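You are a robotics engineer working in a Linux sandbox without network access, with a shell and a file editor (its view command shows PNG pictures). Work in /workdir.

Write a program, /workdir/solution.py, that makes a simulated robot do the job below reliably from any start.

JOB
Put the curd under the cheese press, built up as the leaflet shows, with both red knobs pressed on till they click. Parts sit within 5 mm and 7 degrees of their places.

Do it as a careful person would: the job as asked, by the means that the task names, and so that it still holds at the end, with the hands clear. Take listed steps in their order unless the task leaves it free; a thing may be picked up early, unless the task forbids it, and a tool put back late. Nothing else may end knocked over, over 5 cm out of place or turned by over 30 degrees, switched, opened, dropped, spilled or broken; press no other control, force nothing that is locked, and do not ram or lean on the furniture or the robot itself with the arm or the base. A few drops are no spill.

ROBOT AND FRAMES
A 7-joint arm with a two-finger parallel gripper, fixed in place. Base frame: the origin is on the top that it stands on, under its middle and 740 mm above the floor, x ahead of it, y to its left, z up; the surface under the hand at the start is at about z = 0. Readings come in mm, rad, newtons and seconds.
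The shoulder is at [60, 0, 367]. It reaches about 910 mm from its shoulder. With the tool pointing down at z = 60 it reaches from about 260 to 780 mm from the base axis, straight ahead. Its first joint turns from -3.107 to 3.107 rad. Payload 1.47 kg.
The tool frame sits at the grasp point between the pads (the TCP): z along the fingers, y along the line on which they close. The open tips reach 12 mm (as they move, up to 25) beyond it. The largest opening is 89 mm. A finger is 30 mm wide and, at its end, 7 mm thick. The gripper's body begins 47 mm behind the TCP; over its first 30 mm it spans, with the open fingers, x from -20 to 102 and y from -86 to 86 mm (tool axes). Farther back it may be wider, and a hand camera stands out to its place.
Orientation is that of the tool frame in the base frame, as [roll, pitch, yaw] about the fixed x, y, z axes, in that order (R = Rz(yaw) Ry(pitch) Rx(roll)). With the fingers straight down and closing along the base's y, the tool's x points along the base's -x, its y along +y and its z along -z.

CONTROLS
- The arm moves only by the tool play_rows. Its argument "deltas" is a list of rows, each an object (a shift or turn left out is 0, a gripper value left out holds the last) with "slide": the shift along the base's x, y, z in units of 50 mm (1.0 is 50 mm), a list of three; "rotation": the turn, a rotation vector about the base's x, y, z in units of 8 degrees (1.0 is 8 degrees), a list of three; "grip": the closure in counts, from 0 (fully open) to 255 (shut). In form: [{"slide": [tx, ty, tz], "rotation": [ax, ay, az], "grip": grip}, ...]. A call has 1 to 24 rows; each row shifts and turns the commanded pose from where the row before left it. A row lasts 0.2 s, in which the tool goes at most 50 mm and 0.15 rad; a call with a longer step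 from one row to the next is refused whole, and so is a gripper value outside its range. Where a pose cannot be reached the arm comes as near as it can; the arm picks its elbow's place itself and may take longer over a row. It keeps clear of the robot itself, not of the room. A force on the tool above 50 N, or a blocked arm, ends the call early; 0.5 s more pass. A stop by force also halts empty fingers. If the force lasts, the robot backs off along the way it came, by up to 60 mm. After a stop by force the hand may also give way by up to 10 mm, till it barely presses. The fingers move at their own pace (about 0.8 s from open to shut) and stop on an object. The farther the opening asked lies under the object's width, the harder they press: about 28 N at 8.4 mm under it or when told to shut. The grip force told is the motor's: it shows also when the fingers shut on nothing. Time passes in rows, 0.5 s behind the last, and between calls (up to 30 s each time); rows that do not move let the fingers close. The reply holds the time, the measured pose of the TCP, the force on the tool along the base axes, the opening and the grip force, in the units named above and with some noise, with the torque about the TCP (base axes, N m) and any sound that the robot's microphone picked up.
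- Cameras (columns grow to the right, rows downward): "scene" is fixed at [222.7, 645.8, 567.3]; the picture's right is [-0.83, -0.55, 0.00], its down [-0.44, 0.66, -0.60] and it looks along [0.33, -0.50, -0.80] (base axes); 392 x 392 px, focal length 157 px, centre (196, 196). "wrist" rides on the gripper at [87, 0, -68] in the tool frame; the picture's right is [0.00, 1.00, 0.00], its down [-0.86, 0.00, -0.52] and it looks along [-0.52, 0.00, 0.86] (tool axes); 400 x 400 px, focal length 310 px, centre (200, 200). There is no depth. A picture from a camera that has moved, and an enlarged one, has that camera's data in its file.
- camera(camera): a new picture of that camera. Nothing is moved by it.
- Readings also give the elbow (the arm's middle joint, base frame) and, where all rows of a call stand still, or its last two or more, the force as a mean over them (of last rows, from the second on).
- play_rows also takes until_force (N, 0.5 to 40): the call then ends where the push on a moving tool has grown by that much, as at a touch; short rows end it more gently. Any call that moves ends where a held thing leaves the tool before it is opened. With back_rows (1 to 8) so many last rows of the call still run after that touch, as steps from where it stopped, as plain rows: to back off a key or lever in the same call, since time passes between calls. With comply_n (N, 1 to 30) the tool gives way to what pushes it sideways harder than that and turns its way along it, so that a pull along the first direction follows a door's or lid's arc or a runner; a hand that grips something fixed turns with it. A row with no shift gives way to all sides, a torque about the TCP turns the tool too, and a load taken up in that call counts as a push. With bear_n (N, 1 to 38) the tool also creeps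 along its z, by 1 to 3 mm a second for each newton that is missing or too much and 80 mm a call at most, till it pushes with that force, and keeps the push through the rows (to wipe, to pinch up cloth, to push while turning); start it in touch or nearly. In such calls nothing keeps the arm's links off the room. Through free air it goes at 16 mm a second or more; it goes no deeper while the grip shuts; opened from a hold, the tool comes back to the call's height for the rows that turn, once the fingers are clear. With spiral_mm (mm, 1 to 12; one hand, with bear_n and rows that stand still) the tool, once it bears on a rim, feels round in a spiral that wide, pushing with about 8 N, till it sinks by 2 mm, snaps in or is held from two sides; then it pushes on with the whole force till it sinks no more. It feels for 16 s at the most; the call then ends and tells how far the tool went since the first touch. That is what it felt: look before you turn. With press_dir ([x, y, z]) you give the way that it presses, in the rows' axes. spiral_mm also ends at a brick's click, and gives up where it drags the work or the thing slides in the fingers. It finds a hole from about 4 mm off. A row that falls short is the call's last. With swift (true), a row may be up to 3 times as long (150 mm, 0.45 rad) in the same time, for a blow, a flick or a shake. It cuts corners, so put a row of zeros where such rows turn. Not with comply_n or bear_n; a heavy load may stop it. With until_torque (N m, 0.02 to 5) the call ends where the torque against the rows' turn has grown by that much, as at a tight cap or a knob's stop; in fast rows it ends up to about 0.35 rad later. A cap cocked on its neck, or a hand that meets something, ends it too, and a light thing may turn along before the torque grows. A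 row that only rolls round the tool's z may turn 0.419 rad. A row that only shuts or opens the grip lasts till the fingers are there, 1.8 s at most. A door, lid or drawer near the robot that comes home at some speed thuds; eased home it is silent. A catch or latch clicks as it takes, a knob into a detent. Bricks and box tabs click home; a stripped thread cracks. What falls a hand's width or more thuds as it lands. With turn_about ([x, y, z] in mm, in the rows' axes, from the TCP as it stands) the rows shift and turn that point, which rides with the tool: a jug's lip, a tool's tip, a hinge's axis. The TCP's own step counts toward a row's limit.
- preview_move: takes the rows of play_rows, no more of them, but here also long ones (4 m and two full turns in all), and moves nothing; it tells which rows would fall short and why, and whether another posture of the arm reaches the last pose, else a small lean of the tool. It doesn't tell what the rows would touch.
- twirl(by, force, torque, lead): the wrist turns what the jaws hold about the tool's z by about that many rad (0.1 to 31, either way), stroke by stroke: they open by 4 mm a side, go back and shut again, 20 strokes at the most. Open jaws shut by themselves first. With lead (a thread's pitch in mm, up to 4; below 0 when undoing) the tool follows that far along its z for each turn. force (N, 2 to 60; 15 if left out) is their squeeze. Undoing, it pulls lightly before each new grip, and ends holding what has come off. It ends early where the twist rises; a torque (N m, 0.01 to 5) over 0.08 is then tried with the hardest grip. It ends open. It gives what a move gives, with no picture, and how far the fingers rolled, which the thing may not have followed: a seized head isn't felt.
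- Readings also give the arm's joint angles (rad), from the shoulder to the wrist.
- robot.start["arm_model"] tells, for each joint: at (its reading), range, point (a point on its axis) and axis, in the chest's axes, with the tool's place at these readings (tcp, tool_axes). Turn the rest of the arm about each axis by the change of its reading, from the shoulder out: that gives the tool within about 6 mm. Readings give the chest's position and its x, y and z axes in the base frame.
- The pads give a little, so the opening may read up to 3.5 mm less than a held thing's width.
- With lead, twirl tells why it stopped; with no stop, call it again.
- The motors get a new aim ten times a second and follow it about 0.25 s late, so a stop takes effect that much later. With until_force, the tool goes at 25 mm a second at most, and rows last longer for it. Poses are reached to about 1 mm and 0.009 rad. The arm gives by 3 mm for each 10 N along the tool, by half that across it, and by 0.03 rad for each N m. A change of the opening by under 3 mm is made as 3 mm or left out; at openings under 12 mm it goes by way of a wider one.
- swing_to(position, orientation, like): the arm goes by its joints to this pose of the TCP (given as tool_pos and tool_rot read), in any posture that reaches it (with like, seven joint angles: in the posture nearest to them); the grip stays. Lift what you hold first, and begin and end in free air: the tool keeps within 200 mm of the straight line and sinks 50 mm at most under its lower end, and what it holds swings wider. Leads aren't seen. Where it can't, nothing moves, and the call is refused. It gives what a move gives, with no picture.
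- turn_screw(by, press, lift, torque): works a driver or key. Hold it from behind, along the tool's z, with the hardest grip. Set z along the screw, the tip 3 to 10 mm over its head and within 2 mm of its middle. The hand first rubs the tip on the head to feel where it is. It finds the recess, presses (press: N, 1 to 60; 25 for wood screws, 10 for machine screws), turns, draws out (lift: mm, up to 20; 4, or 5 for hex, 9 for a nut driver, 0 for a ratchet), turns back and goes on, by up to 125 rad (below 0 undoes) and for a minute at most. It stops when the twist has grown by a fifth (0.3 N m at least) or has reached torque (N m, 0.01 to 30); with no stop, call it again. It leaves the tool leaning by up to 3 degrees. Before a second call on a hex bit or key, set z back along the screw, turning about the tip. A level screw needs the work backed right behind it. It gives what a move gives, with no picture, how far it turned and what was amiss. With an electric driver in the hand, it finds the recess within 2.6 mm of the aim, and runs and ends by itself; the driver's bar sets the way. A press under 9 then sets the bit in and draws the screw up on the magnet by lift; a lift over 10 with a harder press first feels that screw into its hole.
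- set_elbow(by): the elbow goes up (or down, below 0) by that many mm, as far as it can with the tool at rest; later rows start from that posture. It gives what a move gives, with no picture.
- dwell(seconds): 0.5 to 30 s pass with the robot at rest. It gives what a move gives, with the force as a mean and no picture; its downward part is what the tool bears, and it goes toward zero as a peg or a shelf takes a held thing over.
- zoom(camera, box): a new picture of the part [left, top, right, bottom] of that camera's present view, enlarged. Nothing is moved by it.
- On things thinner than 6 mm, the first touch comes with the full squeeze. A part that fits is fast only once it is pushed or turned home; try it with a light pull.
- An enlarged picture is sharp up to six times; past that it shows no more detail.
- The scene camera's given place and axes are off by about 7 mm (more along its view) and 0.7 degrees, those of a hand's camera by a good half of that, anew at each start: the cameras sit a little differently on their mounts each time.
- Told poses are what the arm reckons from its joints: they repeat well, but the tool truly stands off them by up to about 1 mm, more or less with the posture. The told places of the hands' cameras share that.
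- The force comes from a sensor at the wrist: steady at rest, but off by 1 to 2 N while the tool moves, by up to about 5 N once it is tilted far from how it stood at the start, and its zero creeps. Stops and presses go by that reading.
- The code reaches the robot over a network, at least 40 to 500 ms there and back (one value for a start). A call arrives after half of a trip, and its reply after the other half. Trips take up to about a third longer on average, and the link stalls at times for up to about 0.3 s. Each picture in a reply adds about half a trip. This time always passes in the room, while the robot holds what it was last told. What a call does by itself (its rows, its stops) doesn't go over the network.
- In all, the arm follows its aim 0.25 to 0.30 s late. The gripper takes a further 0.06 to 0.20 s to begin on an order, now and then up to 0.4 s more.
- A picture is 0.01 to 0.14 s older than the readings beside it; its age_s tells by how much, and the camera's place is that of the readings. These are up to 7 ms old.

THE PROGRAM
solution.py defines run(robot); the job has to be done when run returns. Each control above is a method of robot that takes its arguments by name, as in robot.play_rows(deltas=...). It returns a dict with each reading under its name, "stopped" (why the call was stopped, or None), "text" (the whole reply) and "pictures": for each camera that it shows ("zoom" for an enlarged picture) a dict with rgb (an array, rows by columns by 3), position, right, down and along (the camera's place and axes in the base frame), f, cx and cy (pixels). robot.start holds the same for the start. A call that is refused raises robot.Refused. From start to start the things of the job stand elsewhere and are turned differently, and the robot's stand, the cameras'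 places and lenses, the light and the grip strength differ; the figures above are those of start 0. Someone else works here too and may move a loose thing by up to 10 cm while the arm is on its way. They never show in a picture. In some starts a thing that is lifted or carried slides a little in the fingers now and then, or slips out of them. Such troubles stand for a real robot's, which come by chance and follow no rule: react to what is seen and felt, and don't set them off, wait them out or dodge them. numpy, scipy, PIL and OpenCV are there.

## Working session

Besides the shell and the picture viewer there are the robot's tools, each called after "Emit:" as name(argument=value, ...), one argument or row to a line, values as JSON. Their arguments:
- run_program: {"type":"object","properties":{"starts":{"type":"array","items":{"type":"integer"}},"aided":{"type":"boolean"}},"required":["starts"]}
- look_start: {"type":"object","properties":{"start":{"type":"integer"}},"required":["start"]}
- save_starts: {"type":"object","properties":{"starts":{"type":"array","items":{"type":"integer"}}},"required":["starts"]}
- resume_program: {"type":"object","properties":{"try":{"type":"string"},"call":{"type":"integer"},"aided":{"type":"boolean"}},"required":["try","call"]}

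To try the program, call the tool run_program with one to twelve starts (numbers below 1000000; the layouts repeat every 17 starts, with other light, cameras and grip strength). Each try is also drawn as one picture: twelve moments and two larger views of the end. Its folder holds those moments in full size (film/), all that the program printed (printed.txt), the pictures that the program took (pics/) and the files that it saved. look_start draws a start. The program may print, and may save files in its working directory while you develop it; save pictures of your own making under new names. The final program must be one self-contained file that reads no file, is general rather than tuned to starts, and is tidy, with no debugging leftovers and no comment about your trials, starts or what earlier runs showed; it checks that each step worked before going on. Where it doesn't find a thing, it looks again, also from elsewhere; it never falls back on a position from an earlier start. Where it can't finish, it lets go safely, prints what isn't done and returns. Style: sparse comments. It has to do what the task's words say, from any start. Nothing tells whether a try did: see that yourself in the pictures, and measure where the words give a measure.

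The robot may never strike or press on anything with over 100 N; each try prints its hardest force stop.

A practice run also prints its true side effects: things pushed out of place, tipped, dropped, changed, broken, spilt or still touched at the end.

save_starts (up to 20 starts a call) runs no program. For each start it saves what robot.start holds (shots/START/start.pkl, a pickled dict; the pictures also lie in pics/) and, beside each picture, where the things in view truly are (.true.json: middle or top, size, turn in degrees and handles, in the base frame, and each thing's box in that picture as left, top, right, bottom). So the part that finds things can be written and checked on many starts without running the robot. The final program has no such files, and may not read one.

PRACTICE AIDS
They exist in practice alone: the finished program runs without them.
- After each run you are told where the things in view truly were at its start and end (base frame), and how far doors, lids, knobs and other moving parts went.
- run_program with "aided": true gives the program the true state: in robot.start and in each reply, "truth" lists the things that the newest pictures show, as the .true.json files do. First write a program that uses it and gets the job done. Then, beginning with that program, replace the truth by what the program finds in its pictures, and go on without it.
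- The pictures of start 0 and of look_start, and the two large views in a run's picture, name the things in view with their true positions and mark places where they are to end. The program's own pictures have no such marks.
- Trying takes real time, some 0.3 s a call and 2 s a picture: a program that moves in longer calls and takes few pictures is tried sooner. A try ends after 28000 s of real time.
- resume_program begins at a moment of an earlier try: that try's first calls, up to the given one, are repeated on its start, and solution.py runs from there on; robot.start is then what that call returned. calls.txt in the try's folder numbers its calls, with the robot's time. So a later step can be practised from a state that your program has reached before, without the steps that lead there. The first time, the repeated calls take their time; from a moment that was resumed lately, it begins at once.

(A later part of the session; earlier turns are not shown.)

Emit:
run_program(
  starts=[186,187,188,189,190,191,192,193,194,195],
  aided=false,
)

```text
start 186: the program ran to its end; ended at 889 s after 500 calls; force stops 0; side effects: none; picture: runs/034_start186/film.png
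truly, at the start (base frame, mm): cheese press base middle [440.0, 14.0, 42.0], turned 47.0 degrees; guide rod middle [252.0, -90.0, 143.0], turned 47.0 degrees; guide rod middle [534.0, 208.0, 143.0], turned 47.0 degrees; whey dish middle [186.0, -144.0, 24.0], turned 55.0 degrees; draining rack middle [265.0, -284.0, 27.0], turned -144.0 degrees; curd hoop middle [354.0, -163.0, 52.0], turned -42.0 degrees; press follower middle [475.0, -207.0, 44.0], turned -24.0 degrees; pressing bar middle [700.0, 230.0, 62.0], turned 137.0 degrees; large iron weight middle [698.0, 126.0, 25.0], turned 162.0 degrees; medium iron weight middle [540.0, -134.0, 23.0], turned 176.0 degrees; small iron weight middle [616.0, 167.0, 22.0], turned 101.0 degrees; top tie bar middle [681.0, -7.0, 31.0], turned 47.0 degrees; dairy board middle [484.0, -27.0, 17.0], turned 47.0 degrees; cheese press leaflet middle [347.0, 284.0, 133.0], turned 37.0 degrees
truly, at the end (base frame, mm): cheese press base middle [440.0, 14.0, 42.0], turned 47.0 degrees; guide rod middle [375.0, -55.0, 164.0], turned 62.0 degrees; guide rod middle [506.0, 84.0, 164.0], turned 30.0 degrees; whey dish middle [441.0, 14.0, 69.0], turned 89.0 degrees; draining rack middle [442.0, 15.0, 76.0], turned -134.0 degrees; curd hoop middle [441.0, 14.0, 114.0], turned -25.0 degrees; press follower middle [442.0, 14.0, 151.0], turned 5.0 degrees; pressing bar middle [441.0, 15.0, 219.0], turned 47.0 degrees; large iron weight middle [440.0, 14.0, 208.0], turned 156.0 degrees; medium iron weight middle [441.0, 15.0, 228.0], turned -166.0 degrees; small iron weight middle [441.0, 15.0, 245.0], turned 87.0 degrees; top tie bar middle [441.0, 14.0, 274.0], turned 47.0 degrees; rod end knob middle [506.0, 84.0, 291.0], turned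 53.0 degrees; rod end knob middle [375.0, -55.0, 291.0], turned -65.0 degrees

start 187: the program ran to its end; ended at 919 s after 600 calls; force stops 0; side effects: none; picture: runs/034_start187/film.png
truly, at the start (base frame, mm): cheese press base middle [378.0, 384.0, 42.0], turned 90.0 degrees; guide rod middle [312.0, 180.0, 143.0], turned 90.0 degrees; guide rod middle [315.0, 590.0, 143.0], turned 90.0 degrees; whey dish middle [270.0, 74.0, 23.0], turned 80.0 degrees; draining rack middle [574.0, 68.0, 27.0], turned -1.0 degrees; curd hoop middle [409.0, 93.0, 52.0], turned 3.0 degrees; press follower middle [523.0, 292.0, 44.0], turned -105.0 degrees; pressing bar middle [421.0, 719.0, 62.0], turned 180.0 degrees; large iron weight middle [492.0, 628.0, 25.0], turned 90.0 degrees; medium iron weight middle [492.0, 543.0, 23.0], turned 90.0 degrees; small iron weight middle [301.0, 645.0, 22.0], turned 142.0 degrees; top tie bar middle [569.0, 533.0, 31.0], turned 90.0 degrees; rod end knob middle [515.0, 427.0, 24.0], turned 159.0 degrees; dairy board middle [438.0, 384.0, 17.0], turned 90.0 degrees; cheese press leaflet middle [132.0, 395.0, 133.0], turned 89.0 degrees
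truly, at the end (base frame, mm): cheese press base middle [378.0, 384.0, 42.0], turned 90.0 degrees; guide rod middle [378.0, 290.0, 164.0], turned 96.0 degrees; guide rod middle [379.0, 480.0, 164.0], turned 76.0 degrees; whey dish middle [378.0, 383.0, 69.0], turned -155.0 degrees; draining rack middle [378.0, 385.0, 76.0], turned 90.0 degrees; curd hoop middle [379.0, 385.0, 114.0], turned 22.0 degrees; press follower middle [379.0, 384.0, 151.0], turned -87.0 degrees; pressing bar middle [379.0, 385.0, 219.0], turned 89.0 degrees; large iron weight middle [378.0, 385.0, 208.0], turned 100.0 degrees; medium iron weight middle [379.0, 385.0, 228.0], turned 45.0 degrees; small iron weight middle [379.0, 385.0, 245.0], turned 123.0 degrees; top tie bar middle [379.0, 384.0, 274.0], turned -90.0 degrees; rod end knob middle [379.0, 480.0, 291.0], turned -160.0 degrees; rod end knob middle [378.0, 290.0, 291.0], turned -157.0 degrees

start 188: the program ran to its end; ended at 759 s after 504 calls; force stops 0; side effects: none; picture: runs/034_start188/film.png
truly, at the start (base frame, mm): cheese press base middle [407.0, 355.0, 42.0], turned 90.0 degrees; guide rod middle [342.0, 150.0, 143.0], turned 90.0 degrees; guide rod middle [342.0, 560.0, 143.0], turned 90.0 degrees; whey dish middle [341.0, 16.0, 24.0], turned -151.0 degrees; draining rack middle [531.0, -9.0, 27.0], turned 84.0 degrees; curd hoop middle [487.0, 160.0, 52.0], turned 90.0 degrees; press follower middle [621.0, 209.0, 44.0], turned 3.0 degrees; pressing bar middle [447.0, 690.0, 62.0], turned -180.0 degrees; large iron weight middle [519.0, 600.0, 25.0], turned 90.0 degrees; medium iron weight middle [519.0, 515.0, 23.0], turned 90.0 degrees; small iron weight middle [624.0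, 289.0, 22.0], turned 64.0 degrees; top tie bar middle [597.0, 505.0, 31.0], turned 90.0 degrees; rod end knob middle [313.0, 627.0, 24.0], turned 67.0 degrees; rod end knob middle [369.0, 636.0, 24.0], turned -165.0 degrees; dairy board middle [467.0, 355.0, 17.0], turned 90.0 degrees; cheese press leaflet middle [147.0, 354.0, 133.0], turned 88.0 degrees
truly, at the end (base frame, mm): cheese press base middle [407.0, 355.0, 42.0], turned 90.0 degrees; guide rod middle [407.0, 450.0, 164.0], turned 79.0 degrees; whey dish middle [407.0, 355.0, 69.0], turned -95.0 degrees; draining rack middle [407.0, 355.0, 76.0], turned 90.0 degrees; curd hoop middle [407.0, 355.0, 114.0], turned 101.0 degrees; press follower middle [408.0, 355.0, 151.0], turned 28.0 degrees; pressing bar middle [408.0, 356.0, 219.0], turned -90.0 degrees; large iron weight middle [408.0, 356.0, 208.0], turned 98.0 degrees; medium iron weight middle [408.0, 355.0, 228.0], turned 163.0 degrees; small iron weight middle [409.0, 356.0, 245.0], turned 83.0 degrees; top tie bar middle [407.0, 355.0, 274.0], turned -90.0 degrees; rod end knob middle [407.0, 450.0, 291.0], turned 96.0 degrees; rod end knob middle [407.0, 260.0, 291.0], turned -177.0 degrees

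start 189: the program ran to its end; ended at 790 s after 521 calls; force stops 0; side effects: none; picture: runs/034_start189/film.png
truly, at the start (base frame, mm): cheese press base middle [506.0, -105.0, 42.0], turned 134.0 degrees; guide rod middle [603.0, -297.0, 143.0], turned 134.0 degrees; guide rod middle [317.0, -3.0, 143.0], turned 134.0 degrees; whey dish middle [716.0, -396.0, 24.0], turned -13.0 degrees; draining rack middle [832.0, -273.0, 27.0], turned 121.0 degrees; curd hoop middle [729.0, -136.0, 52.0], turned 138.0 degrees; press follower middle [656.0, -12.0, 44.0], turned 4.0 degrees; pressing bar middle [301.0, 163.0, 62.0], turned -136.0 degrees; large iron weight middle [433.0, 122.0, 25.0], turned -179.0 degrees; medium iron weight middle [355.0, 75.0, 23.0], turned 64.0 degrees; small iron weight middle [591.0, -241.0, 22.0], turned 27.0 degrees; top tie bar middle [537.0, 135.0, 31.0], turned 134.0 degrees; rod end knob middle [279.0, 239.0, 16.0], turned 89.0 degrees; rod end knob middle [577.0, 158.0, 16.0], turned 146.0 degrees; dairy board middle [549.0, -63.0, 17.0], turned 134.0 degrees
truly, at the end (base frame, mm): cheese press base middle [506.0, -105.0, 42.0], turned 134.0 degrees; guide rod middle [573.0, -173.0, 164.0], turned 144.0 degrees; guide rod middle [440.0, -37.0, 164.0], turned 130.0 degrees; whey dish middle [507.0, -105.0, 69.0], turned 97.0 degrees; draining rack middle [508.0, -104.0, 76.0], turned -45.0 degrees; curd hoop middle [507.0, -104.0, 114.0], turned -178.0 degrees; press follower middle [508.0, -104.0, 151.0], turned -8.0 degrees; pressing bar middle [507.0, -105.0, 219.0], turned 134.0 degrees; large iron weight middle [507.0, -105.0, 208.0], turned 150.0 degrees; medium iron weight middle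 [506.0, -105.0, 228.0], turned 36.0 degrees; small iron weight middle [507.0, -105.0, 245.0], turned 83.0 degrees; top tie bar middle [507.0, -104.0, 274.0], turned 134.0 degrees; rod end knob middle [440.0, -37.0, 291.0], turned -50.0 degrees; rod end knob middle [573.0, -173.0, 291.0], turned 56.0 degrees

start 190: the program ran to its end; ended at 1017 s after 585 calls; force stops 0; side effects: none; picture: runs/034_start190/film.png
truly, at the start (base frame, mm): cheese press base middle [335.0, 300.0, 42.0], turned 90.0 degrees; guide rod middle [270.0, 95.0, 143.0], turned 90.0 degrees; guide rod middle [270.0, 505.0, 143.0], turned 90.0 degrees; whey dish middle [279.0, -13.0, 24.0], turned 121.0 degrees; draining rack middle [496.0, -57.0, 27.0], turned -10.0 degrees; curd hoop middle [415.0, 105.0, 52.0], turned 90.0 degrees; press follower middle [530.0, 65.0, 44.0], turned 88.0 degrees; pressing bar middle [375.0, 635.0, 62.0], turned -180.0 degrees; large iron weight middle [366.0, 559.0, 25.0], turned -106.0 degrees; medium iron weight middle [455.0, 202.0, 23.0], turned -70.0 degrees; small iron weight middle [383.0, 470.0, 22.0], turned 57.0 degrees; top tie bar middle [525.0, 450.0, 31.0], turned 90.0 degrees; rod end knob middle [219.0, 570.0, 13.0], turned 91.0 degrees; rod end knob middle [450.0, 375.0, 24.0], turned -64.0 degrees; cheese press leaflet middle [122.0, 378.0, 133.0], turned 95.0 degrees; dairy board middle [395.0, 300.0, 17.0], turned 90.0 degrees
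truly, at the end (base frame, mm): cheese press base middle [335.0, 300.0, 42.0], turned 90.0 degrees; guide rod middle [334.0, 395.0, 164.0], turned 77.0 degrees; whey dish middle [335.0, 301.0, 69.0], turned -174.0 degrees; draining rack middle [336.0, 301.0, 76.0], turned 90.0 degrees; curd hoop middle [336.0, 300.0, 114.0], turned 123.0 degrees; press follower middle [336.0, 301.0, 151.0], turned 127.0 degrees; pressing bar middle [336.0, 301.0, 219.0], turned 90.0 degrees; large iron weight middle [335.0, 301.0, 208.0], turned -117.0 degrees; medium iron weight middle [336.0, 302.0, 228.0], turned -62.0 degrees; small iron weight middle [336.0, 301.0, 245.0], turned 33.0 degrees; top tie bar middle [334.0, 299.0, 274.0], turned 90.0 degrees; rod end knob middle [334.0, 395.0, 291.0], turned -95.0 degrees; rod end knob middle [335.0, 204.0, 291.0], turned -128.0 degrees

start 191: the program ran to its end; ended at 843 s after 530 calls; force stops 0; side effects: none; picture: runs/034_start191/film.png
truly, at the start (base frame, mm): cheese press base middle [382.0, 345.0, 42.0], turned 90.0 degrees; guide rod middle [316.0, 140.0, 143.0], turned 90.0 degrees; guide rod middle [318.0, 550.0, 143.0], turned 90.0 degrees; whey dish middle [330.0, 20.0, 24.0], turned -51.0 degrees; draining rack middle [562.0, 8.0, 27.0], turned 126.0 degrees; curd hoop middle [534.0, 162.0, 52.0], turned -54.0 degrees; press follower middle [537.0, 284.0, 44.0], turned 90.0 degrees; pressing bar middle [424.0, 680.0, 62.0], turned 180.0 degrees; large iron weight middle [496.0, 589.0, 25.0], turned 90.0 degrees; medium iron weight middle [495.0, 504.0, 23.0], turned 90.0 degrees; small iron weight middle [618.0, 279.0, 15.0], turned -63.0 degrees; top tie bar middle [573.0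, 494.0, 31.0], turned 90.0 degrees; rod end knob middle [511.0, 383.0, 24.0], turned -68.0 degrees; rod end knob middle [271.0, 636.0, 10.0], turned 79.0 degrees; cheese press leaflet middle [150.0, 363.0, 133.0], turned 86.0 degrees; dairy board middle [442.0, 344.0, 17.0], turned 90.0 degrees
truly, at the end (base frame, mm): cheese press base middle [382.0, 345.0, 42.0], turned 90.0 degrees; guide rod middle [381.0, 250.0, 164.0], turned 100.0 degrees; guide rod middle [382.0, 440.0, 164.0], turned 75.0 degrees; whey dish middle [382.0, 345.0, 69.0], turned -38.0 degrees; draining rack middle [382.0, 346.0, 76.0], turned -91.0 degrees; curd hoop middle [382.0, 345.0, 114.0], turned -25.0 degrees; press follower middle [383.0, 345.0, 151.0], turned 104.0 degrees; pressing bar middle [383.0, 346.0, 219.0], turned -90.0 degrees; large iron weight middle [384.0, 346.0, 208.0], turned 64.0 degrees; medium iron weight middle [382.0, 346.0, 228.0], turned 162.0 degrees; small iron weight middle [383.0, 345.0, 245.0], turned -27.0 degrees; top tie bar middle [382.0, 345.0, 274.0], turned -90.0 degrees; rod end knob middle [382.0, 251.0, 291.0], turned -130.0 degrees; rod end knob middle [382.0, 440.0, 291.0], turned 149.0 degrees

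start 192: the program ran to its end; ended at 869 s after 551 calls; force stops 0; side effects: none; picture: runs/034_start192/film.png
truly, at the start (base frame, mm): cheese press base middle [402.0, 379.0, 42.0], turned 90.0 degrees; guide rod middle [336.0, 174.0, 143.0], turned 90.0 degrees; guide rod middle [338.0, 584.0, 143.0], turned 90.0 degrees; whey dish middle [420.0, 59.0, 24.0], turned 170.0 degrees; draining rack middle [603.0, 42.0, 27.0], turned 107.0 degrees; curd hoop middle [481.0, 183.0, 52.0], turned 90.0 degrees; press follower middle [600.0, 285.0, 44.0], turned -106.0 degrees; pressing bar middle [444.0, 713.0, 62.0], turned 180.0 degrees; large iron weight middle [515.0, 623.0, 25.0], turned 90.0 degrees; medium iron weight middle [515.0, 538.0, 23.0], turned 90.0 degrees; small iron weight middle [537.0, 475.0, 22.0], turned -84.0 degrees; top tie bar middle [593.0, 528.0, 31.0], turned 90.0 degrees; rod end knob middle [399.0, 529.0, 24.0], turned 77.0 degrees; rod end knob middle [525.0, 398.0, 24.0], turned 159.0 degrees; dairy board middle [462.0, 378.0, 17.0], turned 90.0 degrees; cheese press leaflet middle [131.0, 431.0, 133.0], turned 104.0 degrees
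truly, at the end (base frame, mm): cheese press base middle [402.0, 379.0, 42.0], turned 90.0 degrees; guide rod middle [403.0, 474.0, 164.0], turned 79.0 degrees; whey dish middle [402.0, 379.0, 69.0], turned -167.0 degrees; draining rack middle [402.0, 379.0, 76.0], turned -91.0 degrees; curd hoop middle [402.0, 379.0, 114.0], turned 99.0 degrees; press follower middle [403.0, 380.0, 151.0], turned -87.0 degrees; pressing bar middle [402.0, 380.0, 219.0], turned -90.0 degrees; large iron weight middle [403.0, 379.0, 208.0], turned 174.0 degrees; medium iron weight middle [403.0, 379.0, 228.0], turned 28.0 degrees; small iron weight middle [403.0, 380.0, 245.0], turned -52.0 degrees; top tie bar middle [402.0, 380.0, 274.0], turned -91.0 degrees; rod end knob middle [403.0, 474.0, 291.0], turned 73.0 degrees; rod end knob middle [401.0, 284.0, 291.0], turned 99.0 degrees

start 193: the program ran to its end; ended at 991 s after 653 calls; force stops 0; side effects: none; picture: runs/034_start193/film.png
truly, at the start (base frame, mm): cheese press base middle [447.0, 342.0, 42.0], turned 91.0 degrees; guide rod middle [387.0, 135.0, 143.0], turned 91.0 degrees; guide rod middle [378.0, 545.0, 143.0], turned 91.0 degrees; whey dish middle [345.0, 12.0, 22.0], turned -78.0 degrees; draining rack middle [656.0, 153.0, 27.0], turned 168.0 degrees; curd hoop middle [497.0, 160.0, 52.0], turned -5.0 degrees; press follower middle [642.0, 4.0, 44.0], turned 161.0 degrees; pressing bar middle [480.0, 677.0, 62.0], turned -179.0 degrees; large iron weight middle [554.0, 589.0, 25.0], turned 91.0 degrees; medium iron weight middle [517.0, 522.0, 23.0], turned -179.0 degrees; small iron weight middle [579.0, 371.0, 22.0], turned 43.0 degrees; top tie bar middle [634.0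, 496.0, 31.0], turned 91.0 degrees; rod end knob middle [456.0, 559.0, 24.0], turned -109.0 degrees; rod end knob middle [316.0, 585.0, 13.0], turned 102.0 degrees; cheese press leaflet middle [206.0, 466.0, 133.0], turned 89.0 degrees
truly, at the end (base frame, mm): cheese press base middle [447.0, 342.0, 42.0], turned 91.0 degrees; guide rod middle [445.0, 437.0, 164.0], turned 80.0 degrees; whey dish middle [446.0, 342.0, 69.0], turned -113.0 degrees; draining rack middle [448.0, 342.0, 76.0], turned -88.0 degrees; curd hoop middle [449.0, 343.0, 114.0], turned 2.0 degrees; press follower middle [449.0, 343.0, 151.0], turned -158.0 degrees; pressing bar middle [447.0, 342.0, 219.0], turned -89.0 degrees; large iron weight middle [448.0, 342.0, 208.0], turned 8.0 degrees; medium iron weight middle [447.0, 343.0, 228.0], turned -141.0 degrees; small iron weight middle [448.0, 342.0, 245.0], turned 49.0 degrees; top tie bar middle [447.0, 341.0, 274.0], turned -89.0 degrees; rod end knob middle [449.0, 246.0, 291.0], turned 78.0 degrees; rod end knob middle [445.0, 437.0, 291.0], turned -117.0 degrees

start 194: the program ran to its end; ended at 1025 s after 608 calls; force stops 0; side effects: none; picture: runs/034_start194/film.png
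truly, at the start (base frame, mm): cheese press base middle [365.0, -338.0, 42.0], turned 2.0 degrees; guide rod middle [158.0, -281.0, 143.0], turned 2.0 degrees; guide rod middle [568.0, -265.0, 143.0], turned 2.0 degrees; whey dish middle [30.0, -232.0, 20.0], turned 109.0 degrees; draining rack middle [32.0, -412.0, 27.0], turned -39.0 degrees; curd hoop middle [174.0, -425.0, 52.0], turned 2.0 degrees; press follower middle [274.0, -522.0, 44.0], turned -92.0 degrees; pressing bar middle [702.0, -365.0, 62.0], turned 92.0 degrees; large iron weight middle [776.0, -414.0, 20.0], turned -176.0 degrees; medium iron weight middle [530.0, -444.0, 23.0], turned 2.0 degrees; small iron weight middle [445.0, -447.0, 22.0], turned 2.0 degrees; top tie bar middle [523.0, -522.0, 31.0], turned 2.0 degrees; rod end knob middle [554.0, -315.0, 24.0], turned 77.0 degrees; rod end knob middle [593.0, -382.0, 24.0], turned -155.0 degrees; dairy board middle [368.0, -398.0, 17.0], turned 2.0 degrees; cheese press leaflet middle [480.0, -82.0, 133.0], turned -8.0 degrees
truly, at the end (base frame, mm): cheese press base middle [366.0, -338.0, 42.0], turned 2.0 degrees; guide rod middle [271.0, -342.0, 164.0], turned 15.0 degrees; guide rod middle [460.0, -334.0, 164.0], turned 20.0 degrees; whey dish middle [366.0, -338.0, 69.0], turned -179.0 degrees; draining rack middle [367.0, -338.0, 76.0], turned 2.0 degrees; curd hoop middle [365.0, -339.0, 114.0], turned 31.0 degrees; press follower middle [366.0, -339.0, 151.0], turned -72.0 degrees; pressing bar middle [366.0, -339.0, 219.0], turned 2.0 degrees; large iron weight middle [366.0, -339.0, 208.0], turned -105.0 degrees; medium iron weight middle [366.0, -338.0, 228.0], turned 57.0 degrees; small iron weight middle [366.0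, -339.0, 245.0], turned 46.0 degrees; top tie bar middle [365.0, -338.0, 274.0], turned 2.0 degrees; rod end knob middle [460.0, -334.0, 291.0], turned 113.0 degrees; rod end knob middle [270.0, -342.0, 291.0], turned 68.0 degrees

start 195: the program ran to its end; ended at 1271 s after 720 calls; force stops 0; side effects: none; picture: runs/034_start195/film.png
truly, at the start (base frame, mm): cheese press base middle [448.0, 364.0, 42.0], turned 90.0 degrees; guide rod middle [382.0, 160.0, 143.0], turned 90.0 degrees; guide rod middle [385.0, 570.0, 143.0], turned 90.0 degrees; whey dish middle [466.0, 12.0, 24.0], turned 61.0 degrees; draining rack middle [629.0, -10.0, 27.0], turned -36.0 degrees; curd hoop middle [527.0, 169.0, 52.0], turned 90.0 degrees; press follower middle [645.0, 122.0, 44.0], turned 176.0 degrees; pressing bar middle [491.0, 699.0, 62.0], turned 180.0 degrees; large iron weight middle [550.0, 533.0, 25.0], turned -90.0 degrees; medium iron weight middle [463.0, 576.0, 23.0], turned 79.0 degrees; small iron weight middle [561.0, 292.0, 22.0], turned -17.0 degrees; top tie bar middle [639.0, 513.0, 31.0], turned 90.0 degrees; rod end knob middle [283.0, 608.0, 13.0], turned 117.0 degrees; rod end knob middle [394.0, 642.0, 24.0], turned -41.0 degrees; cheese press leaflet middle [182.0, 385.0, 133.0], turned 82.0 degrees; dairy board middle [508.0, 364.0, 17.0], turned 90.0 degrees
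truly, at the end (base frame, mm): cheese press base middle [448.0, 364.0, 42.0], turned 90.0 degrees; guide rod middle [449.0, 460.0, 164.0], turned 77.0 degrees; whey dish middle [449.0, 366.0, 69.0], turned 118.0 degrees; draining rack middle [449.0, 364.0, 76.0], turned 90.0 degrees; curd hoop middle [449.0, 366.0, 114.0], turned 112.0 degrees; press follower middle [450.0, 366.0, 151.0], turned -152.0 degrees; pressing bar middle [449.0, 365.0, 219.0], turned -91.0 degrees; large iron weight middle [448.0, 365.0, 208.0], turned -92.0 degrees; medium iron weight middle [449.0, 365.0, 228.0], turned -113.0 degrees; small iron weight middle [449.0, 366.0, 245.0], turned -22.0 degrees; top tie bar middle [448.0, 364.0, 274.0], turned 89.0 degrees; rod end knob middle [449.0, 460.0, 291.0], turned -100.0 degrees; rod end knob middle [447.0, 270.0, 291.0], turned -68.0 degrees
```

```bash
cd /workdir; for d in runs/034_*; do echo "$d: $(wc -c < $d/printed.txt) bytes printed"; cat $d/printed.txt | head -3; done; ls runs/034_start188 runs/034_start188/film; head -30 runs/034_start188/calls.txt; grep -ciE "click" runs/034_*/calls.txt; grep -ciE "left|slip|thud" runs/034_*/calls.txt; cat dev/ends.py; cd dev && python ends.py 034; ls -la m.png
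```

```text
runs/034_start186: 0 bytes printed
runs/034_start187: 0 bytes printed
runs/034_start188: 0 bytes printed
runs/034_start189: 0 bytes printed
runs/034_start190: 0 bytes printed
runs/034_start191: 0 bytes printed
runs/034_start192: 0 bytes printed
runs/034_start193: 0 bytes printed
runs/034_start194: 0 bytes printed
runs/034_start195: 0 bytes printed
runs/034_start188:
calls.txt
film
film.png
pics
printed.txt
solution.py

runs/034_start188/film:
00_0s.png
01_23s.png
02_86s.png
03_112s.png
04_141s.png
05_177s.png
06_246s.png
07_311s.png
08_391s.png
09_490s.png
10_670s.png
11_759s.png
1 1.0 s play_rows
2 6.1 s play_rows
3 7.3 s set_elbow
4 8.2 s set_elbow
5 11.2 s play_rows
6 12.5 s set_elbow
7 13.9 s play_rows
8 14.0 s camera
9 16.1 s play_rows
10 17.1 s play_rows
11 17.2 s camera
12 18.6 s play_rows
13 19.8 s play_rows
14 21.1 s play_rows
15 21.2 s camera
16 22.5 s play_rows
17 24.2 s play_rows
18 25.1 s set_elbow
19 25.2 s camera
20 27.2 s play_rows
21 28.3 s play_rows
22 28.4 s camera
23 30.5 s play_rows
24 32.3 s play_rows
25 32.4 s camera
26 61.7 s play_rows
27 63.6 s play_rows
28 65.4 s play_rows
29 66.4 s play_rows
30 66.5 s camera
runs/034_start186/calls.txt:0
runs/034_start187/calls.txt:0
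runs/034_start188/calls.txt:0
runs/034_start189/calls.txt:0
runs/034_start190/calls.txt:0
runs/034_start191/calls.txt:0
runs/034_start192/calls.txt:0
runs/034_start193/calls.txt:0
runs/034_start194/calls.txt:0
runs/034_start195/calls.txt:0
runs/034_start186/calls.txt:0
runs/034_start187/calls.txt:0
runs/034_start188/calls.txt:0
runs/034_start189/calls.txt:0
runs/034_start190/calls.txt:0
runs/034_start191/calls.txt:0
runs/034_start192/calls.txt:0
runs/034_start193/calls.txt:0
runs/034_start194/calls.txt:0
runs/034_start195/calls.txt:0
import sys,glob,os,cv2,numpy as np
ims=[]
for d in sorted(glob.glob(f'/workdir/runs/{sys.argv[1]}_start*')):
    Z=sorted(glob.glob(d+'/pics/*_zoom.png'),key=lambda f:int(os.path.basename(f).split('_')[0]))[-2:]
    if len(Z)<2: continue
    row=[cv2.resize(cv2.imread(f),(220,220)) for f in Z]; cv2.putText(row[0],d.split('start')[1],(3,16),0,0.6,(0,255,255),2); ims.append(np.hstack(row))
ims+=[ims[0]*0]*(-len(ims)%3)
cv2.imwrite('/workdir/m.png',np.vstack([np.hstack(ims[i:i+3]) for i in range(0,len(ims),3)]))ls: cannot access 'm.png': No such file or directory
```

View /workdir/m.png

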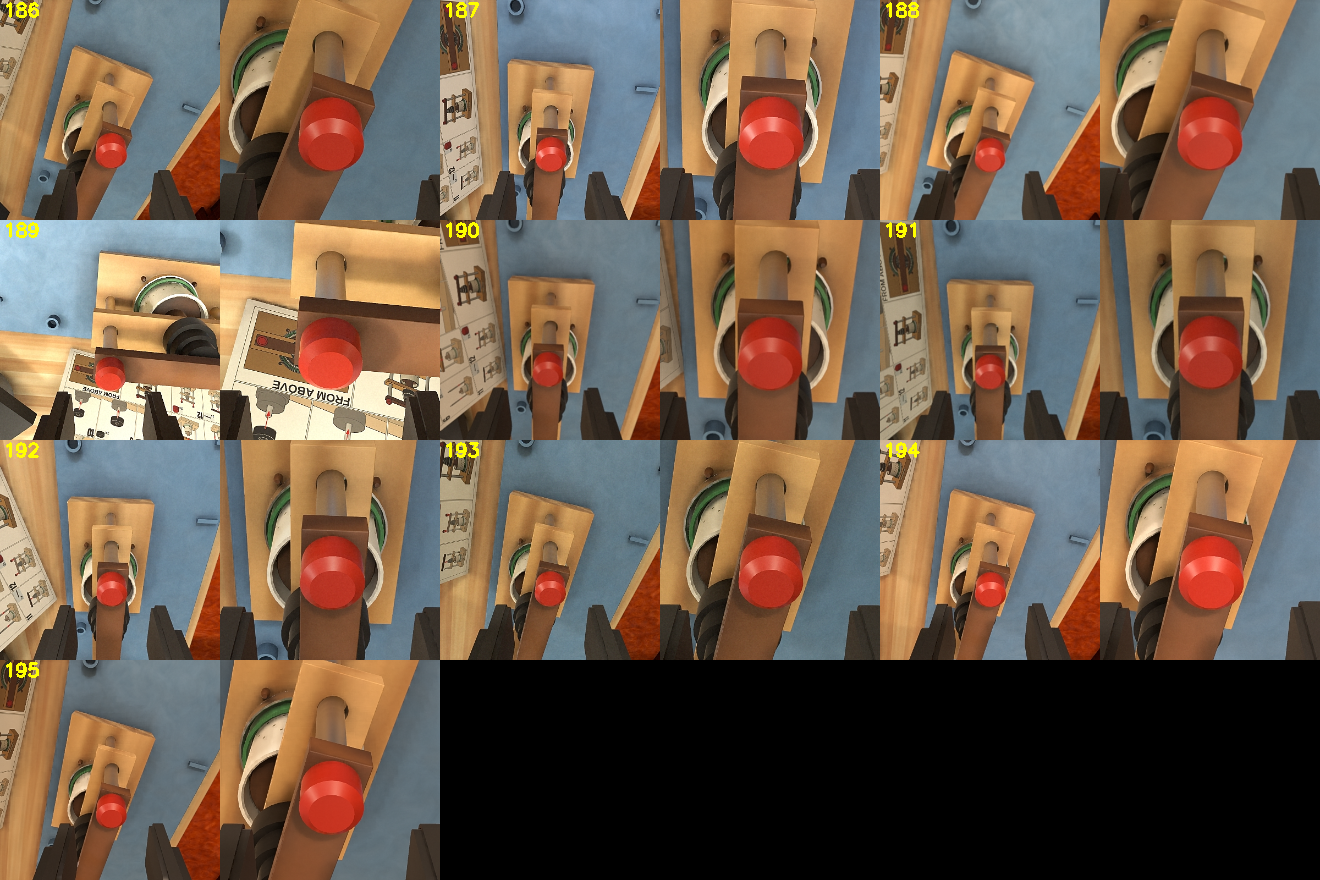

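View /workdir/runs/034_start195/film.png

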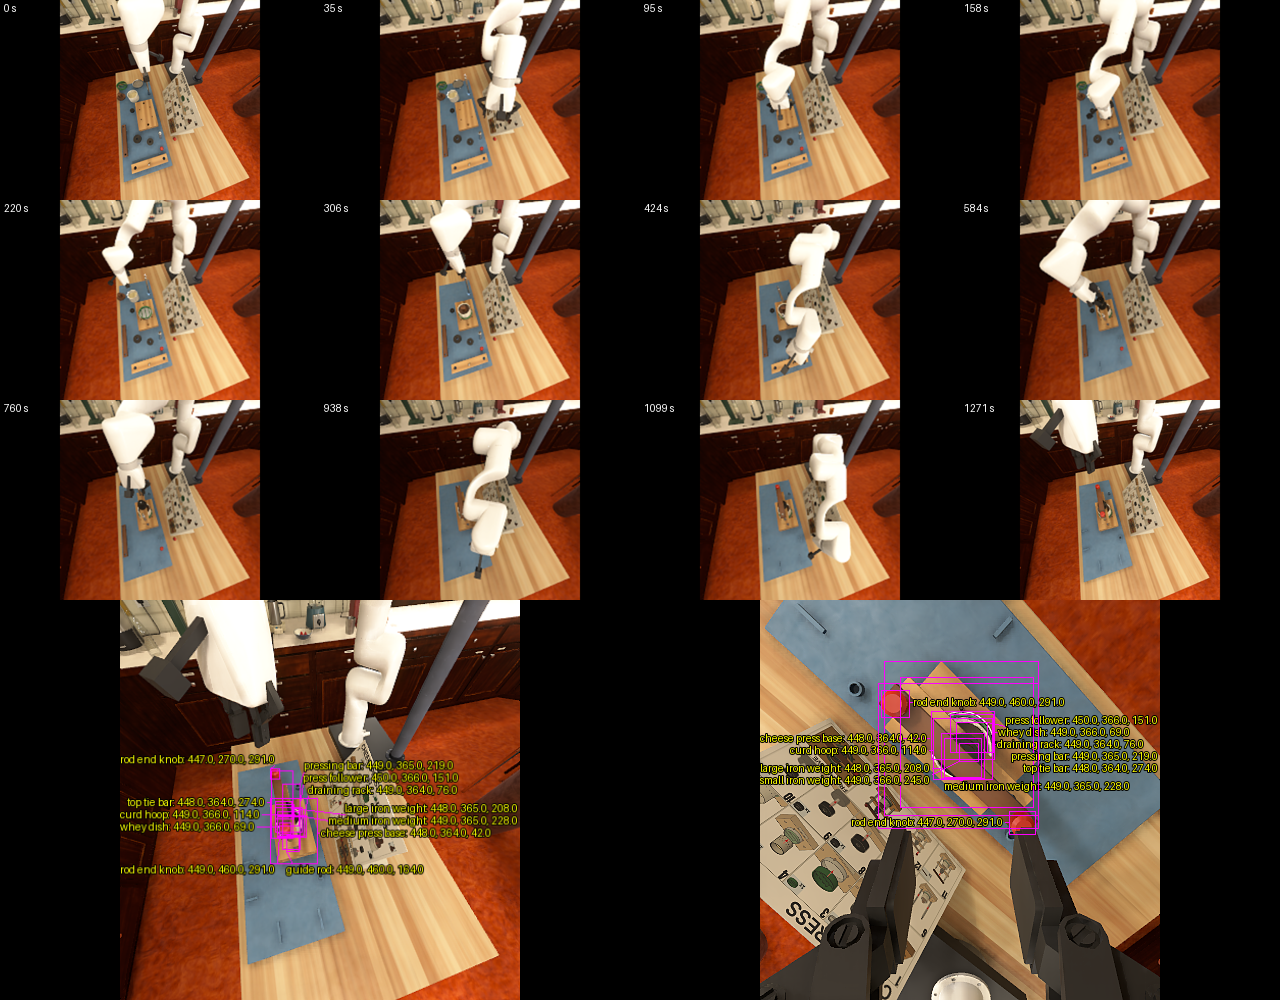

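```bash
cd /workdir; grep -nE "click|Lost|class .*Exception|class .*Error" solution.py | head -50; grep -n "def press_knob" -A75 solution.py | head -130; ls dev
```

```text
14:class Trouble(Exception):
526:        self.robot, self.clicks = robot, 0
535:        self.clicks += any(sound in str(reply.get('heard')) for sound in ('snap', 'click'))
1822:    def press(self, n, clicks):
1823:        """Presses a knob down with the fingertips till the clicks pass this count, and keeps its rod upright."""
1829:            if push > (6 if arm.clicks > clicks else 42):
1864:        offset, clicks = self.misplacement(n), arm.clicks
1874:            clicks = arm.clicks
1880:                if offset < 15 and (arm.clicks == clicks or offset > 3):
1881:                    self.press(n, clicks)
1883:            if arm.clicks == clicks and offset > 2:
1884:                raise Trouble('it did not click')
a.txt
a_geo.py
armfit.py
b.txt
b_kit.py
bak
bak2
build.sh
c_arm.py
d_vis.py
e1.py
e_find.py
ed.py
ends.py
f_plan.py
final_v1.py
g_bench.py
h_job.py
kin0.py
layouts.pkl
lg.sh
lib.py
lib_core.py
lint.py
mkstate.py
p1.py
p_collect.py
pp.py
probe_head.py
rp.py
rp2.py
st.py
state_lit.py
surveys.pkl
t10.py
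t7.py
t7b.py
t8.py
t8b.py
t9.py
t_b.py
t_board.py
t_cal.py
t_cal2.py
t_col.py
t_conf.py
t_dark.py
t_dark2.py
t_dims.py
t_dish.py
t_ev.py
t_fake.py
t_fb.py
t_find.py
t_h.py
t_h2.py
t_h3.py
t_h4.py
t_held.py
t_held2.py
t_held3.py
t_held4.py
t_k2.py
t_knob.py
t_leaf.py
t_light.py
t_marg.py
t_miss.py
t_plan.py
t_plan2.py
t_prof.py
t_prof2.py
t_rod.py
t_rod2.py
t_rod3.py
t_rod4.py
t_rod5.py
t_rod6.py
t_rod7.py
t_rodtint.py
t_room.py
t_route.py
t_rt.py
t_rt2.py
t_sk.py
t_slips.py
t_sv.py
t_sv2.py
t_w2.py
t_why.py
t_x.py
t_z.py
truth.py
truthworld.py
viz.py
z_dev.py
z_drop.py
z_press.py
z_probe.py
z_probe2.py
z_rod.py
z_trace.py
```

```bash
cd /workdir; sed -n 1815,1958p solution.py; cat dev/t_slips.py | head -30; for d in runs/034_*; do echo -n "$d: "; awk '{printf "%s", ($4=="camera"?"C":($4=="zoom"?"z":($4=="dwell"?"d":($4=="swing_to"?"S":""))))}' $d/calls.txt; echo; done; for d in runs/033_*; do echo -n "$d: "; awk '{printf "%s", ($4=="camera"?"C":($4=="zoom"?"z":($4=="dwell"?"d":($4=="swing_to"?"S":""))))}' $d/calls.txt; echo; done
```

```text
        arm = self.arm
        poses = [Pose(point + UP * 35, hand_turn(bearing(point) + yaw)) for yaw in np.arange(-2.4, 2.5, 0.1)]
        gaps = np.minimum(clearance(*stack(poses), hand_spheres(opening), self.things()), 15)
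        arm.grip(opening)
        self.go(poses[np.argmin([np.linalg.norm(pose.R - arm.aim.R) for pose in poses] - gaps)])
        self.check(arm.feel(-UP, [(30, 5)], 8) or arm.steer(np.zeros(3), point + UP * 5))

    def press(self, n, clicks):
        """Presses a knob down with the fingertips till the clicks pass this count, and keeps its rod upright."""
        arm = self.arm
        self.come_over(self.parts[n].middle + UP * (KNOB.height / 2 + tip_reach(0)), 0)
        way, unloaded = [arm.aim], arm.force[2]
        while len(way) < 40:
            push = arm.force[2] - unloaded
            if push > (6 if arm.clicks > clicks else 42):
                break
            aside = np.clip(self.ideal(n).p - arm.pose.p, -1.5, 1.5) * [1, 1, 0] * (push > 2)
            way.append(arm.aim.shifted(aside - UP * min(2.0, (45 - push) / 3.5)))
            if arm.follow(way[-1:]):
                break
        self.check(arm.follow(way[::-1] + straight(way[0], way[0].raised(55))))
        arm.grip(40)

    def leans(self, n):
        """Looks at a standing rod from two sides; tells whether it leans."""
        rod, upright = self.parts[n], self.ideal(n)
        target = upright.at(UP * 200)
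        views = sum((self.close_ups(rod) for yaw in (-0.9, 0.9) if self.face(target, 240, yaw, 0.0, rod)), [])
        rod.pose = find_standing(rod.moved_to(upright), views, self.things(rod)).pose
        return rod.pose.tilt > 0.01

    def right_rods(self):
        """Pulls leaning rods upright by their tops, in turn, since righting one may push the other over."""
        arm, rods, upright = self.arm, [n for n in range(self.done) if STEPS[n].shape is ROD], set()
        for n in rods * 5:
            if n in upright or not self.leans(n):
                upright.add(n)
                continue
            self.come_over(self.parts[n].pose.at(UP * ROD.height) + UP * (tip_reach(0) - 13), 44)
            arm.grip(0)
            arm.shift((self.ideal(n).p - arm.pose.p) * [1, 1, 0], 0.1)
            arm.grip(44)
            self.parts[n].pose, upright = self.ideal(n), set()
            self.check(arm.shift(UP * 50))

    def fit_part(self, n):
        part, arm = self.parts[n], self.arm
        if part.pose is None:
            self.seek(part)
        offset, clicks = self.misplacement(n), arm.clicks
        if offset > (15 if part.shape is KNOB else 2) or part is self.dropped:
            self.dropped = None
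            for _ in range(5):
                if self.pick(n, True):
                    break
                self.set_aside(self.grasp.goal)
                self.moved.add(part)
            else:
                raise Trouble('it could not be turned upright')
            clicks = arm.clicks
            self.insert(n)
            self.let_go()
            offset = self.check_place(n)
        if part.shape is KNOB:
            for _ in range(3):
                if offset < 15 and (arm.clicks == clicks or offset > 3):
                    self.press(n, clicks)
                    offset = self.check_place(n)
            if arm.clicks == clicks and offset > 2:
                raise Trouble('it did not click')
        if offset > (2.5 if part.shape is DISH else 4.5):
            raise Trouble('it does not sit in its place')

    def fetch_early(self):
        """Sets down nearer the parts that the growing press would put out of easy reach."""
        now = self.done
        for n, part in enumerate(self.parts):
            if n > now and part.pose is not None and part not in self.moved and part.shape is not ROD:
                late = Picks(part, self.things_at(n, part)).ease()
                if late > 11:
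                    costs = [Picks(part, self.things_at(k, part)).ease() for k in range(now, min(8, n))]
                    if costs[0] + 5 < late and costs[0] < min(costs) + 1:
                        self.pick(n, False)
                        self.set_aside(self.grasp.goal)
                        self.moved.add(part)

    def recover(self):
        """After a failed step: puts back what is still held, or looks for what was dropped."""
        part, arm = self.held, self.arm
        if part is None:
            return
        part.pose = arm.pose @ self.in_hand
        if self.holding():
            height = arm.aim.p[2] + self.way_out(self.parts.index(part), part.pose) + 5 + self.droop
            self.check(arm.follow(straight(arm.aim, lifted(arm.aim, height), 0.4)))
            self.set_aside(self.grasp.start)
        else:
            self.held, self.dropped = None, part
            self.seek(part)

    def inspect(self):
        """Looks at the rods once more and takes the hand away."""
        self.right_rods()
        self.face(self.base.pose.at(UP * 310), 300, pitch=0.3)

    def build(self):
        self.survey()
        while self.done < len(STEPS):
            try:
                self.recover()
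                if len(self.shunned) % 3 == 2:
                    self.follow_base(self.parts[:self.done])
                if self.shunned:
                    self.right_rods()
                if 4 <= self.done < 8 and len(self.shunned) < 3:
                    self.fetch_early()
                self.fit_part(self.done)
                self.done, self.shunned = self.done + 1, []
            except (Trouble, self.robot.Refused):
                self.shunned.append(self.grasp and self.grasp.hold)
                if len(self.shunned) > 7:
                    raise
        self.inspect()

    def give_up(self):
        """Sets down whatever is still held, opens the hand and raises it."""
        arm = self.arm
        try:
            if self.holding():
                self.recover()
        except (Trouble, self.robot.Refused):
            arm.feel(-UP, [(max(10.0, arm.aim.p[2]), 5)], 4)
            arm.grip(self.grasp.opening)
        arm.shift(UP * 100, 0.5)


def run(robot):
    builder = Builder(robot)
    try:
        builder.build()
    except Exception as trouble:
        builder.give_up()
        left = [step.name for step in STEPS[builder.done:]] or ['the last check']
        print(f'Stopped: {trouble}. Not done:', ', '.join(left))
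from t_b import *
import os
for d in sorted(glob.glob('/workdir/runs/*/log.txt')):
    L=open(d).read().split('\n'); run=d.split('/')[3]
    if len(sys.argv)>1 and run<sys.argv[1]: continue
    for i,l in enumerate(L):
      try:
        if 'TROUBLE' in l and 'left the tool' in l:
            n=int(l.split('#')[1].split()[0]); nm=[x for x in L[i:i+4] if 'SEEK' in x]
            nm=nm[0].split('SEEK ')[1]; pk=[x for x in L[:i] if 'picked' in x or 'PICK' in x]
            b=builder(run,n)
            p=[p for p in b.parts if p.name==nm][0]
            f=[x for x in L[i:] if 'found '+nm in x or 'not found' in x][:1]
            q=None
            if f and '[' in f[0] and 'not found' not in f[0]: q=b.board.pose.local(np.array(f[0].split('[')[1].strip(']').split(),float)).round()
            print(run,nm[:12],'dt','lift' if 'PICK' in pk[-1] else round(float(l.split()[0])-float(pk[-1].split()[0]),1),b.board.pose.local(p.middle).round(),'->',q)
      except Exception as e: pass
runs/034_start186: CCCCCCCCCCzzzzzzzzzzzzzzzzzzzzzzzzzzzzzzzzzzzzzzzzzzzzzzzzzzzzzzzzzzzzzzzzzzzzzzzzzzzz
runs/034_start187: CCCCCCCCCCzzzzzzzzzzzCzzzzzzzzzzzzzzzzzzzzzzzzzzzCzzzzzzzzzzzzzzzzzzzzzzzzzzzzzzzzzzzzzzzzzzzzzzzzzz
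runs/034_start188: CCCCCCCCCCzzzzzzzzzzzzzzzzzzzzzzzzzzzzzzzzzzzzzzzzzzzzzzzzzzzzzzzzzzzzzzzzzzzzzzzzzzzz
runs/034_start189: CCCCCCCCCCzzzzzzzzzzzzzzzzzzzzzzzzzzzzzzzzzzzzzzzzzzzzzzzzzzzzzzzzzzzzzzzzzzzzzzzzzzzzzz
runs/034_start190: CCCCCCCCCCzzzzzzzzzzzzzzzzzzzzzzzzzzzzzzzzzzzzzzzzzzzCzzzzzzzzzzzzzzzzzzzzzzzzzzzzzzzzzzzzzzzzzzzzzzzz
runs/034_start191: CCCCCCCCCCzzzzzzzzzzzzzzzzzzzzzzzzzzzzzzzzzzzzzzzzzzzzzzzzzzzzzzzzzzzzzzzzzzzzzzzzzzzzzzz
runs/034_start192: CCCCCCCCCCzzzzzzzzzzzzzzzzzzzzzzzzzzzzzzzzzzzzzzzzzzzzzzzzzzzzzzzzzzzzzzzzzzzzzzzzzzzzz
runs/034_start193: CCCCCCCCCCzzzzzzzzzzzzzzzzzzzzzzzzzzzzzzzzzzzzzzzzzzzzzzzzzzzzzzzzzzzzzzzzzzzzzzzzzzzzzzzzzzzzzzz
runs/034_start194: CCCCCCCCCCzzzzzzzzzzzzzzzzzzzzzzzzzzzzzzzzzzzzzzzzzzzzzzzzzCzzzzzzzzzzzzzzzzzzzzzzzzzzzzzzzzzzzzzz
runs/034_start195: CCCCCCCCCCzzzzzzzzzzzzzzzzzzzzzzzzzzzzzzzzzzzzzzzzzzzzzzzzzzzzzzCzzzzzzzCzzzzzzzzzzzzzzzzzzzzzCCCCCCCCzzzzzzzzzzzzzzzzzz
runs/033_start176: CCCCCCCCCCzzzzzzzzzzzzzzzzCzzzzzzzzzzzzzzzzzzzzzzzzzzzzzzzzzzzzzzzzzzzzzzzzzzzzzzzCzzzzzzzzzzzzzzzzzzzzzzzzCC
runs/033_start177: CCCCCCCCCCzzzzzzzzzzzzzzzzzzzzzzzzzzzzzzzzzzzzzzzzzzzzzzzzzzzzzzzCzzzzzzzzzzzzzzzzzzzzzzzzzzzzzzzzzzCC
runs/033_start178: CCCCCCCCCCzzzzzzzzzzzzzzzzzzzzzzzzzzzzzzzzzzzzzzzzzzzzzzzzzzzzzCzzzzzzzzzzzzzzzzzzzzzzzzCC
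runs/033_start179: CCCCCCCCCCzzzzzzzzzzzzzzzzzzzzzzzzzzzzzzzzzzzzzzzzzzzzzzzzzzzzzzzzzzzzzzzzzzzzzzzzCC
runs/033_start180: CCCCCCCCCCzzzzzzzzzzzzzzzzzzzzzzzzzzzzzzzzzzzzzzzzzzzzzzzzCzzzzzzzzzzzzzzzzzzzzzzzzCzzzzzzzzzzzzzzzzzzzzzzzzzzzzzzzzzCC
runs/033_start181: CCCCCCCCCCzzzzzzzzzzzzzzzzzzzzzzzzzzzzzzzzzzzzzzzzzzzzzzzzzzzCzzzzzzzzzzzzzzzzzzCzzzzzzzzzzzzzzzzzzzzzzzzzzzzzzzzzzzzCC
runs/033_start182: CCCCCCCCCCzzzzzzzzzzzzzzzzzzzzzzzzzzzzzzzzzzzzzzzzzzzzzzzzzzzzzzzzzzzzzzzzzzzzzzzzzzzzzzCC
runs/033_start183: CCCCCCCCCCzzzzzzzzzzzzzzzzzzzzzzzzzzzzzzzzzzzzzzzzzzzzzzzzzzzzzzzzzzzzzzzzzzzzzzzzzzzzzzzzzzzzzzzzCC
runs/033_start184: CCCCCCCCCCzzzzzzzzzzzzzzzzzzzzzzzzzzzzzzzzzzzzzzzzzzzzzzzzzzzzzzzzzzzzzzzzzzzzzzzzzzzzzzzzzCC
runs/033_start185: CCCCCCCCCCzzzzzzzzzzzzzzzzzzzzzzzzzzzzzzzzzzzzzzzzzzzzzzzzzzzzzzzzzzzzzzzzzzzzzzzzzzzzzzzzzzzzCC
```

```bash
cd /workdir; cat > dev/seeks.py <<'E'
import sys,glob,os,cv2,numpy as np
ims=[]
for d in sorted(glob.glob(f'/workdir/runs/{sys.argv[1]}_start*')):
    calls=[l.split() for l in open(d+'/calls.txt')]
    cams=[int(c[0]) for c in calls if c[3]=='camera'][10:]
    if not cams: continue
    F=sorted(glob.glob(d+'/pics/*.png'),key=lambda f:int(os.path.basename(f).split('_')[0]))
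    idx=[i for i,f in enumerate(F) if 'zoom' not in f and i>0 and 'zoom' in F[i-1]]
    print(d,cams,[os.path.basename(F[i]) for i in idx])
    for i in idx:
        row=[cv2.resize(cv2.imread(f),(230,230)) for f in F[i-2:i+3]]
        for r,f in zip(row,F[i-2:i+3]): cv2.putText(r,d.split('start')[1]+' '+os.path.basename(f)[:-4],(3,16),0,0.5,(0,255,255),2)
        ims.append(np.hstack(row))
cv2.imwrite('/workdir/m2.png',np.vstack(ims))
E
python dev/seeks.py 034; cmp solution.py dev/final_v1.py && cmp solution.py runs/034_start195/solution.py && echo same
```

```text
/workdir/runs/034_start187 [142, 280] ['167_wrist.png', '317_wrist.png']
/workdir/runs/034_start190 [291] ['332_wrist.png']
/workdir/runs/034_start194 [380] ['426_wrist.png']
/workdir/runs/034_start195 [363, 437, 568, 573, 577, 580, 584, 589, 592, 595] ['409_wrist.png', '486_wrist.png', '622_wrist.png']
same
```

View /workdir/m2.png

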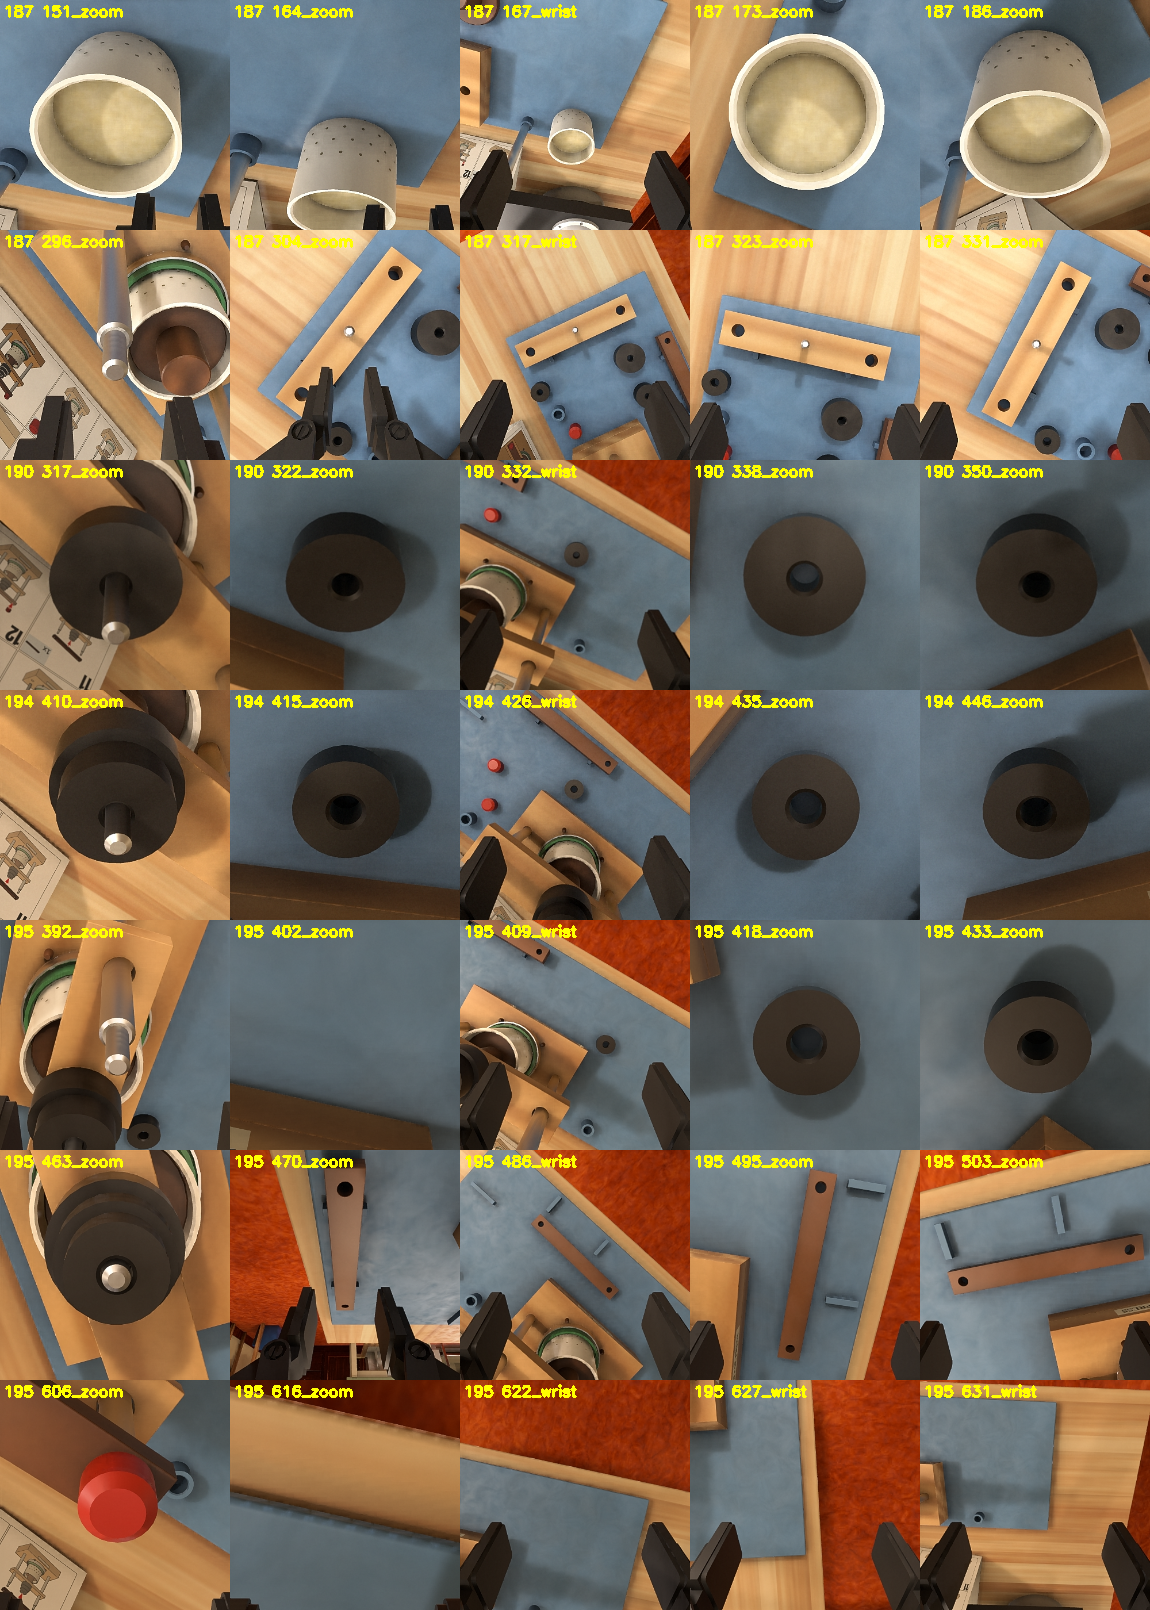

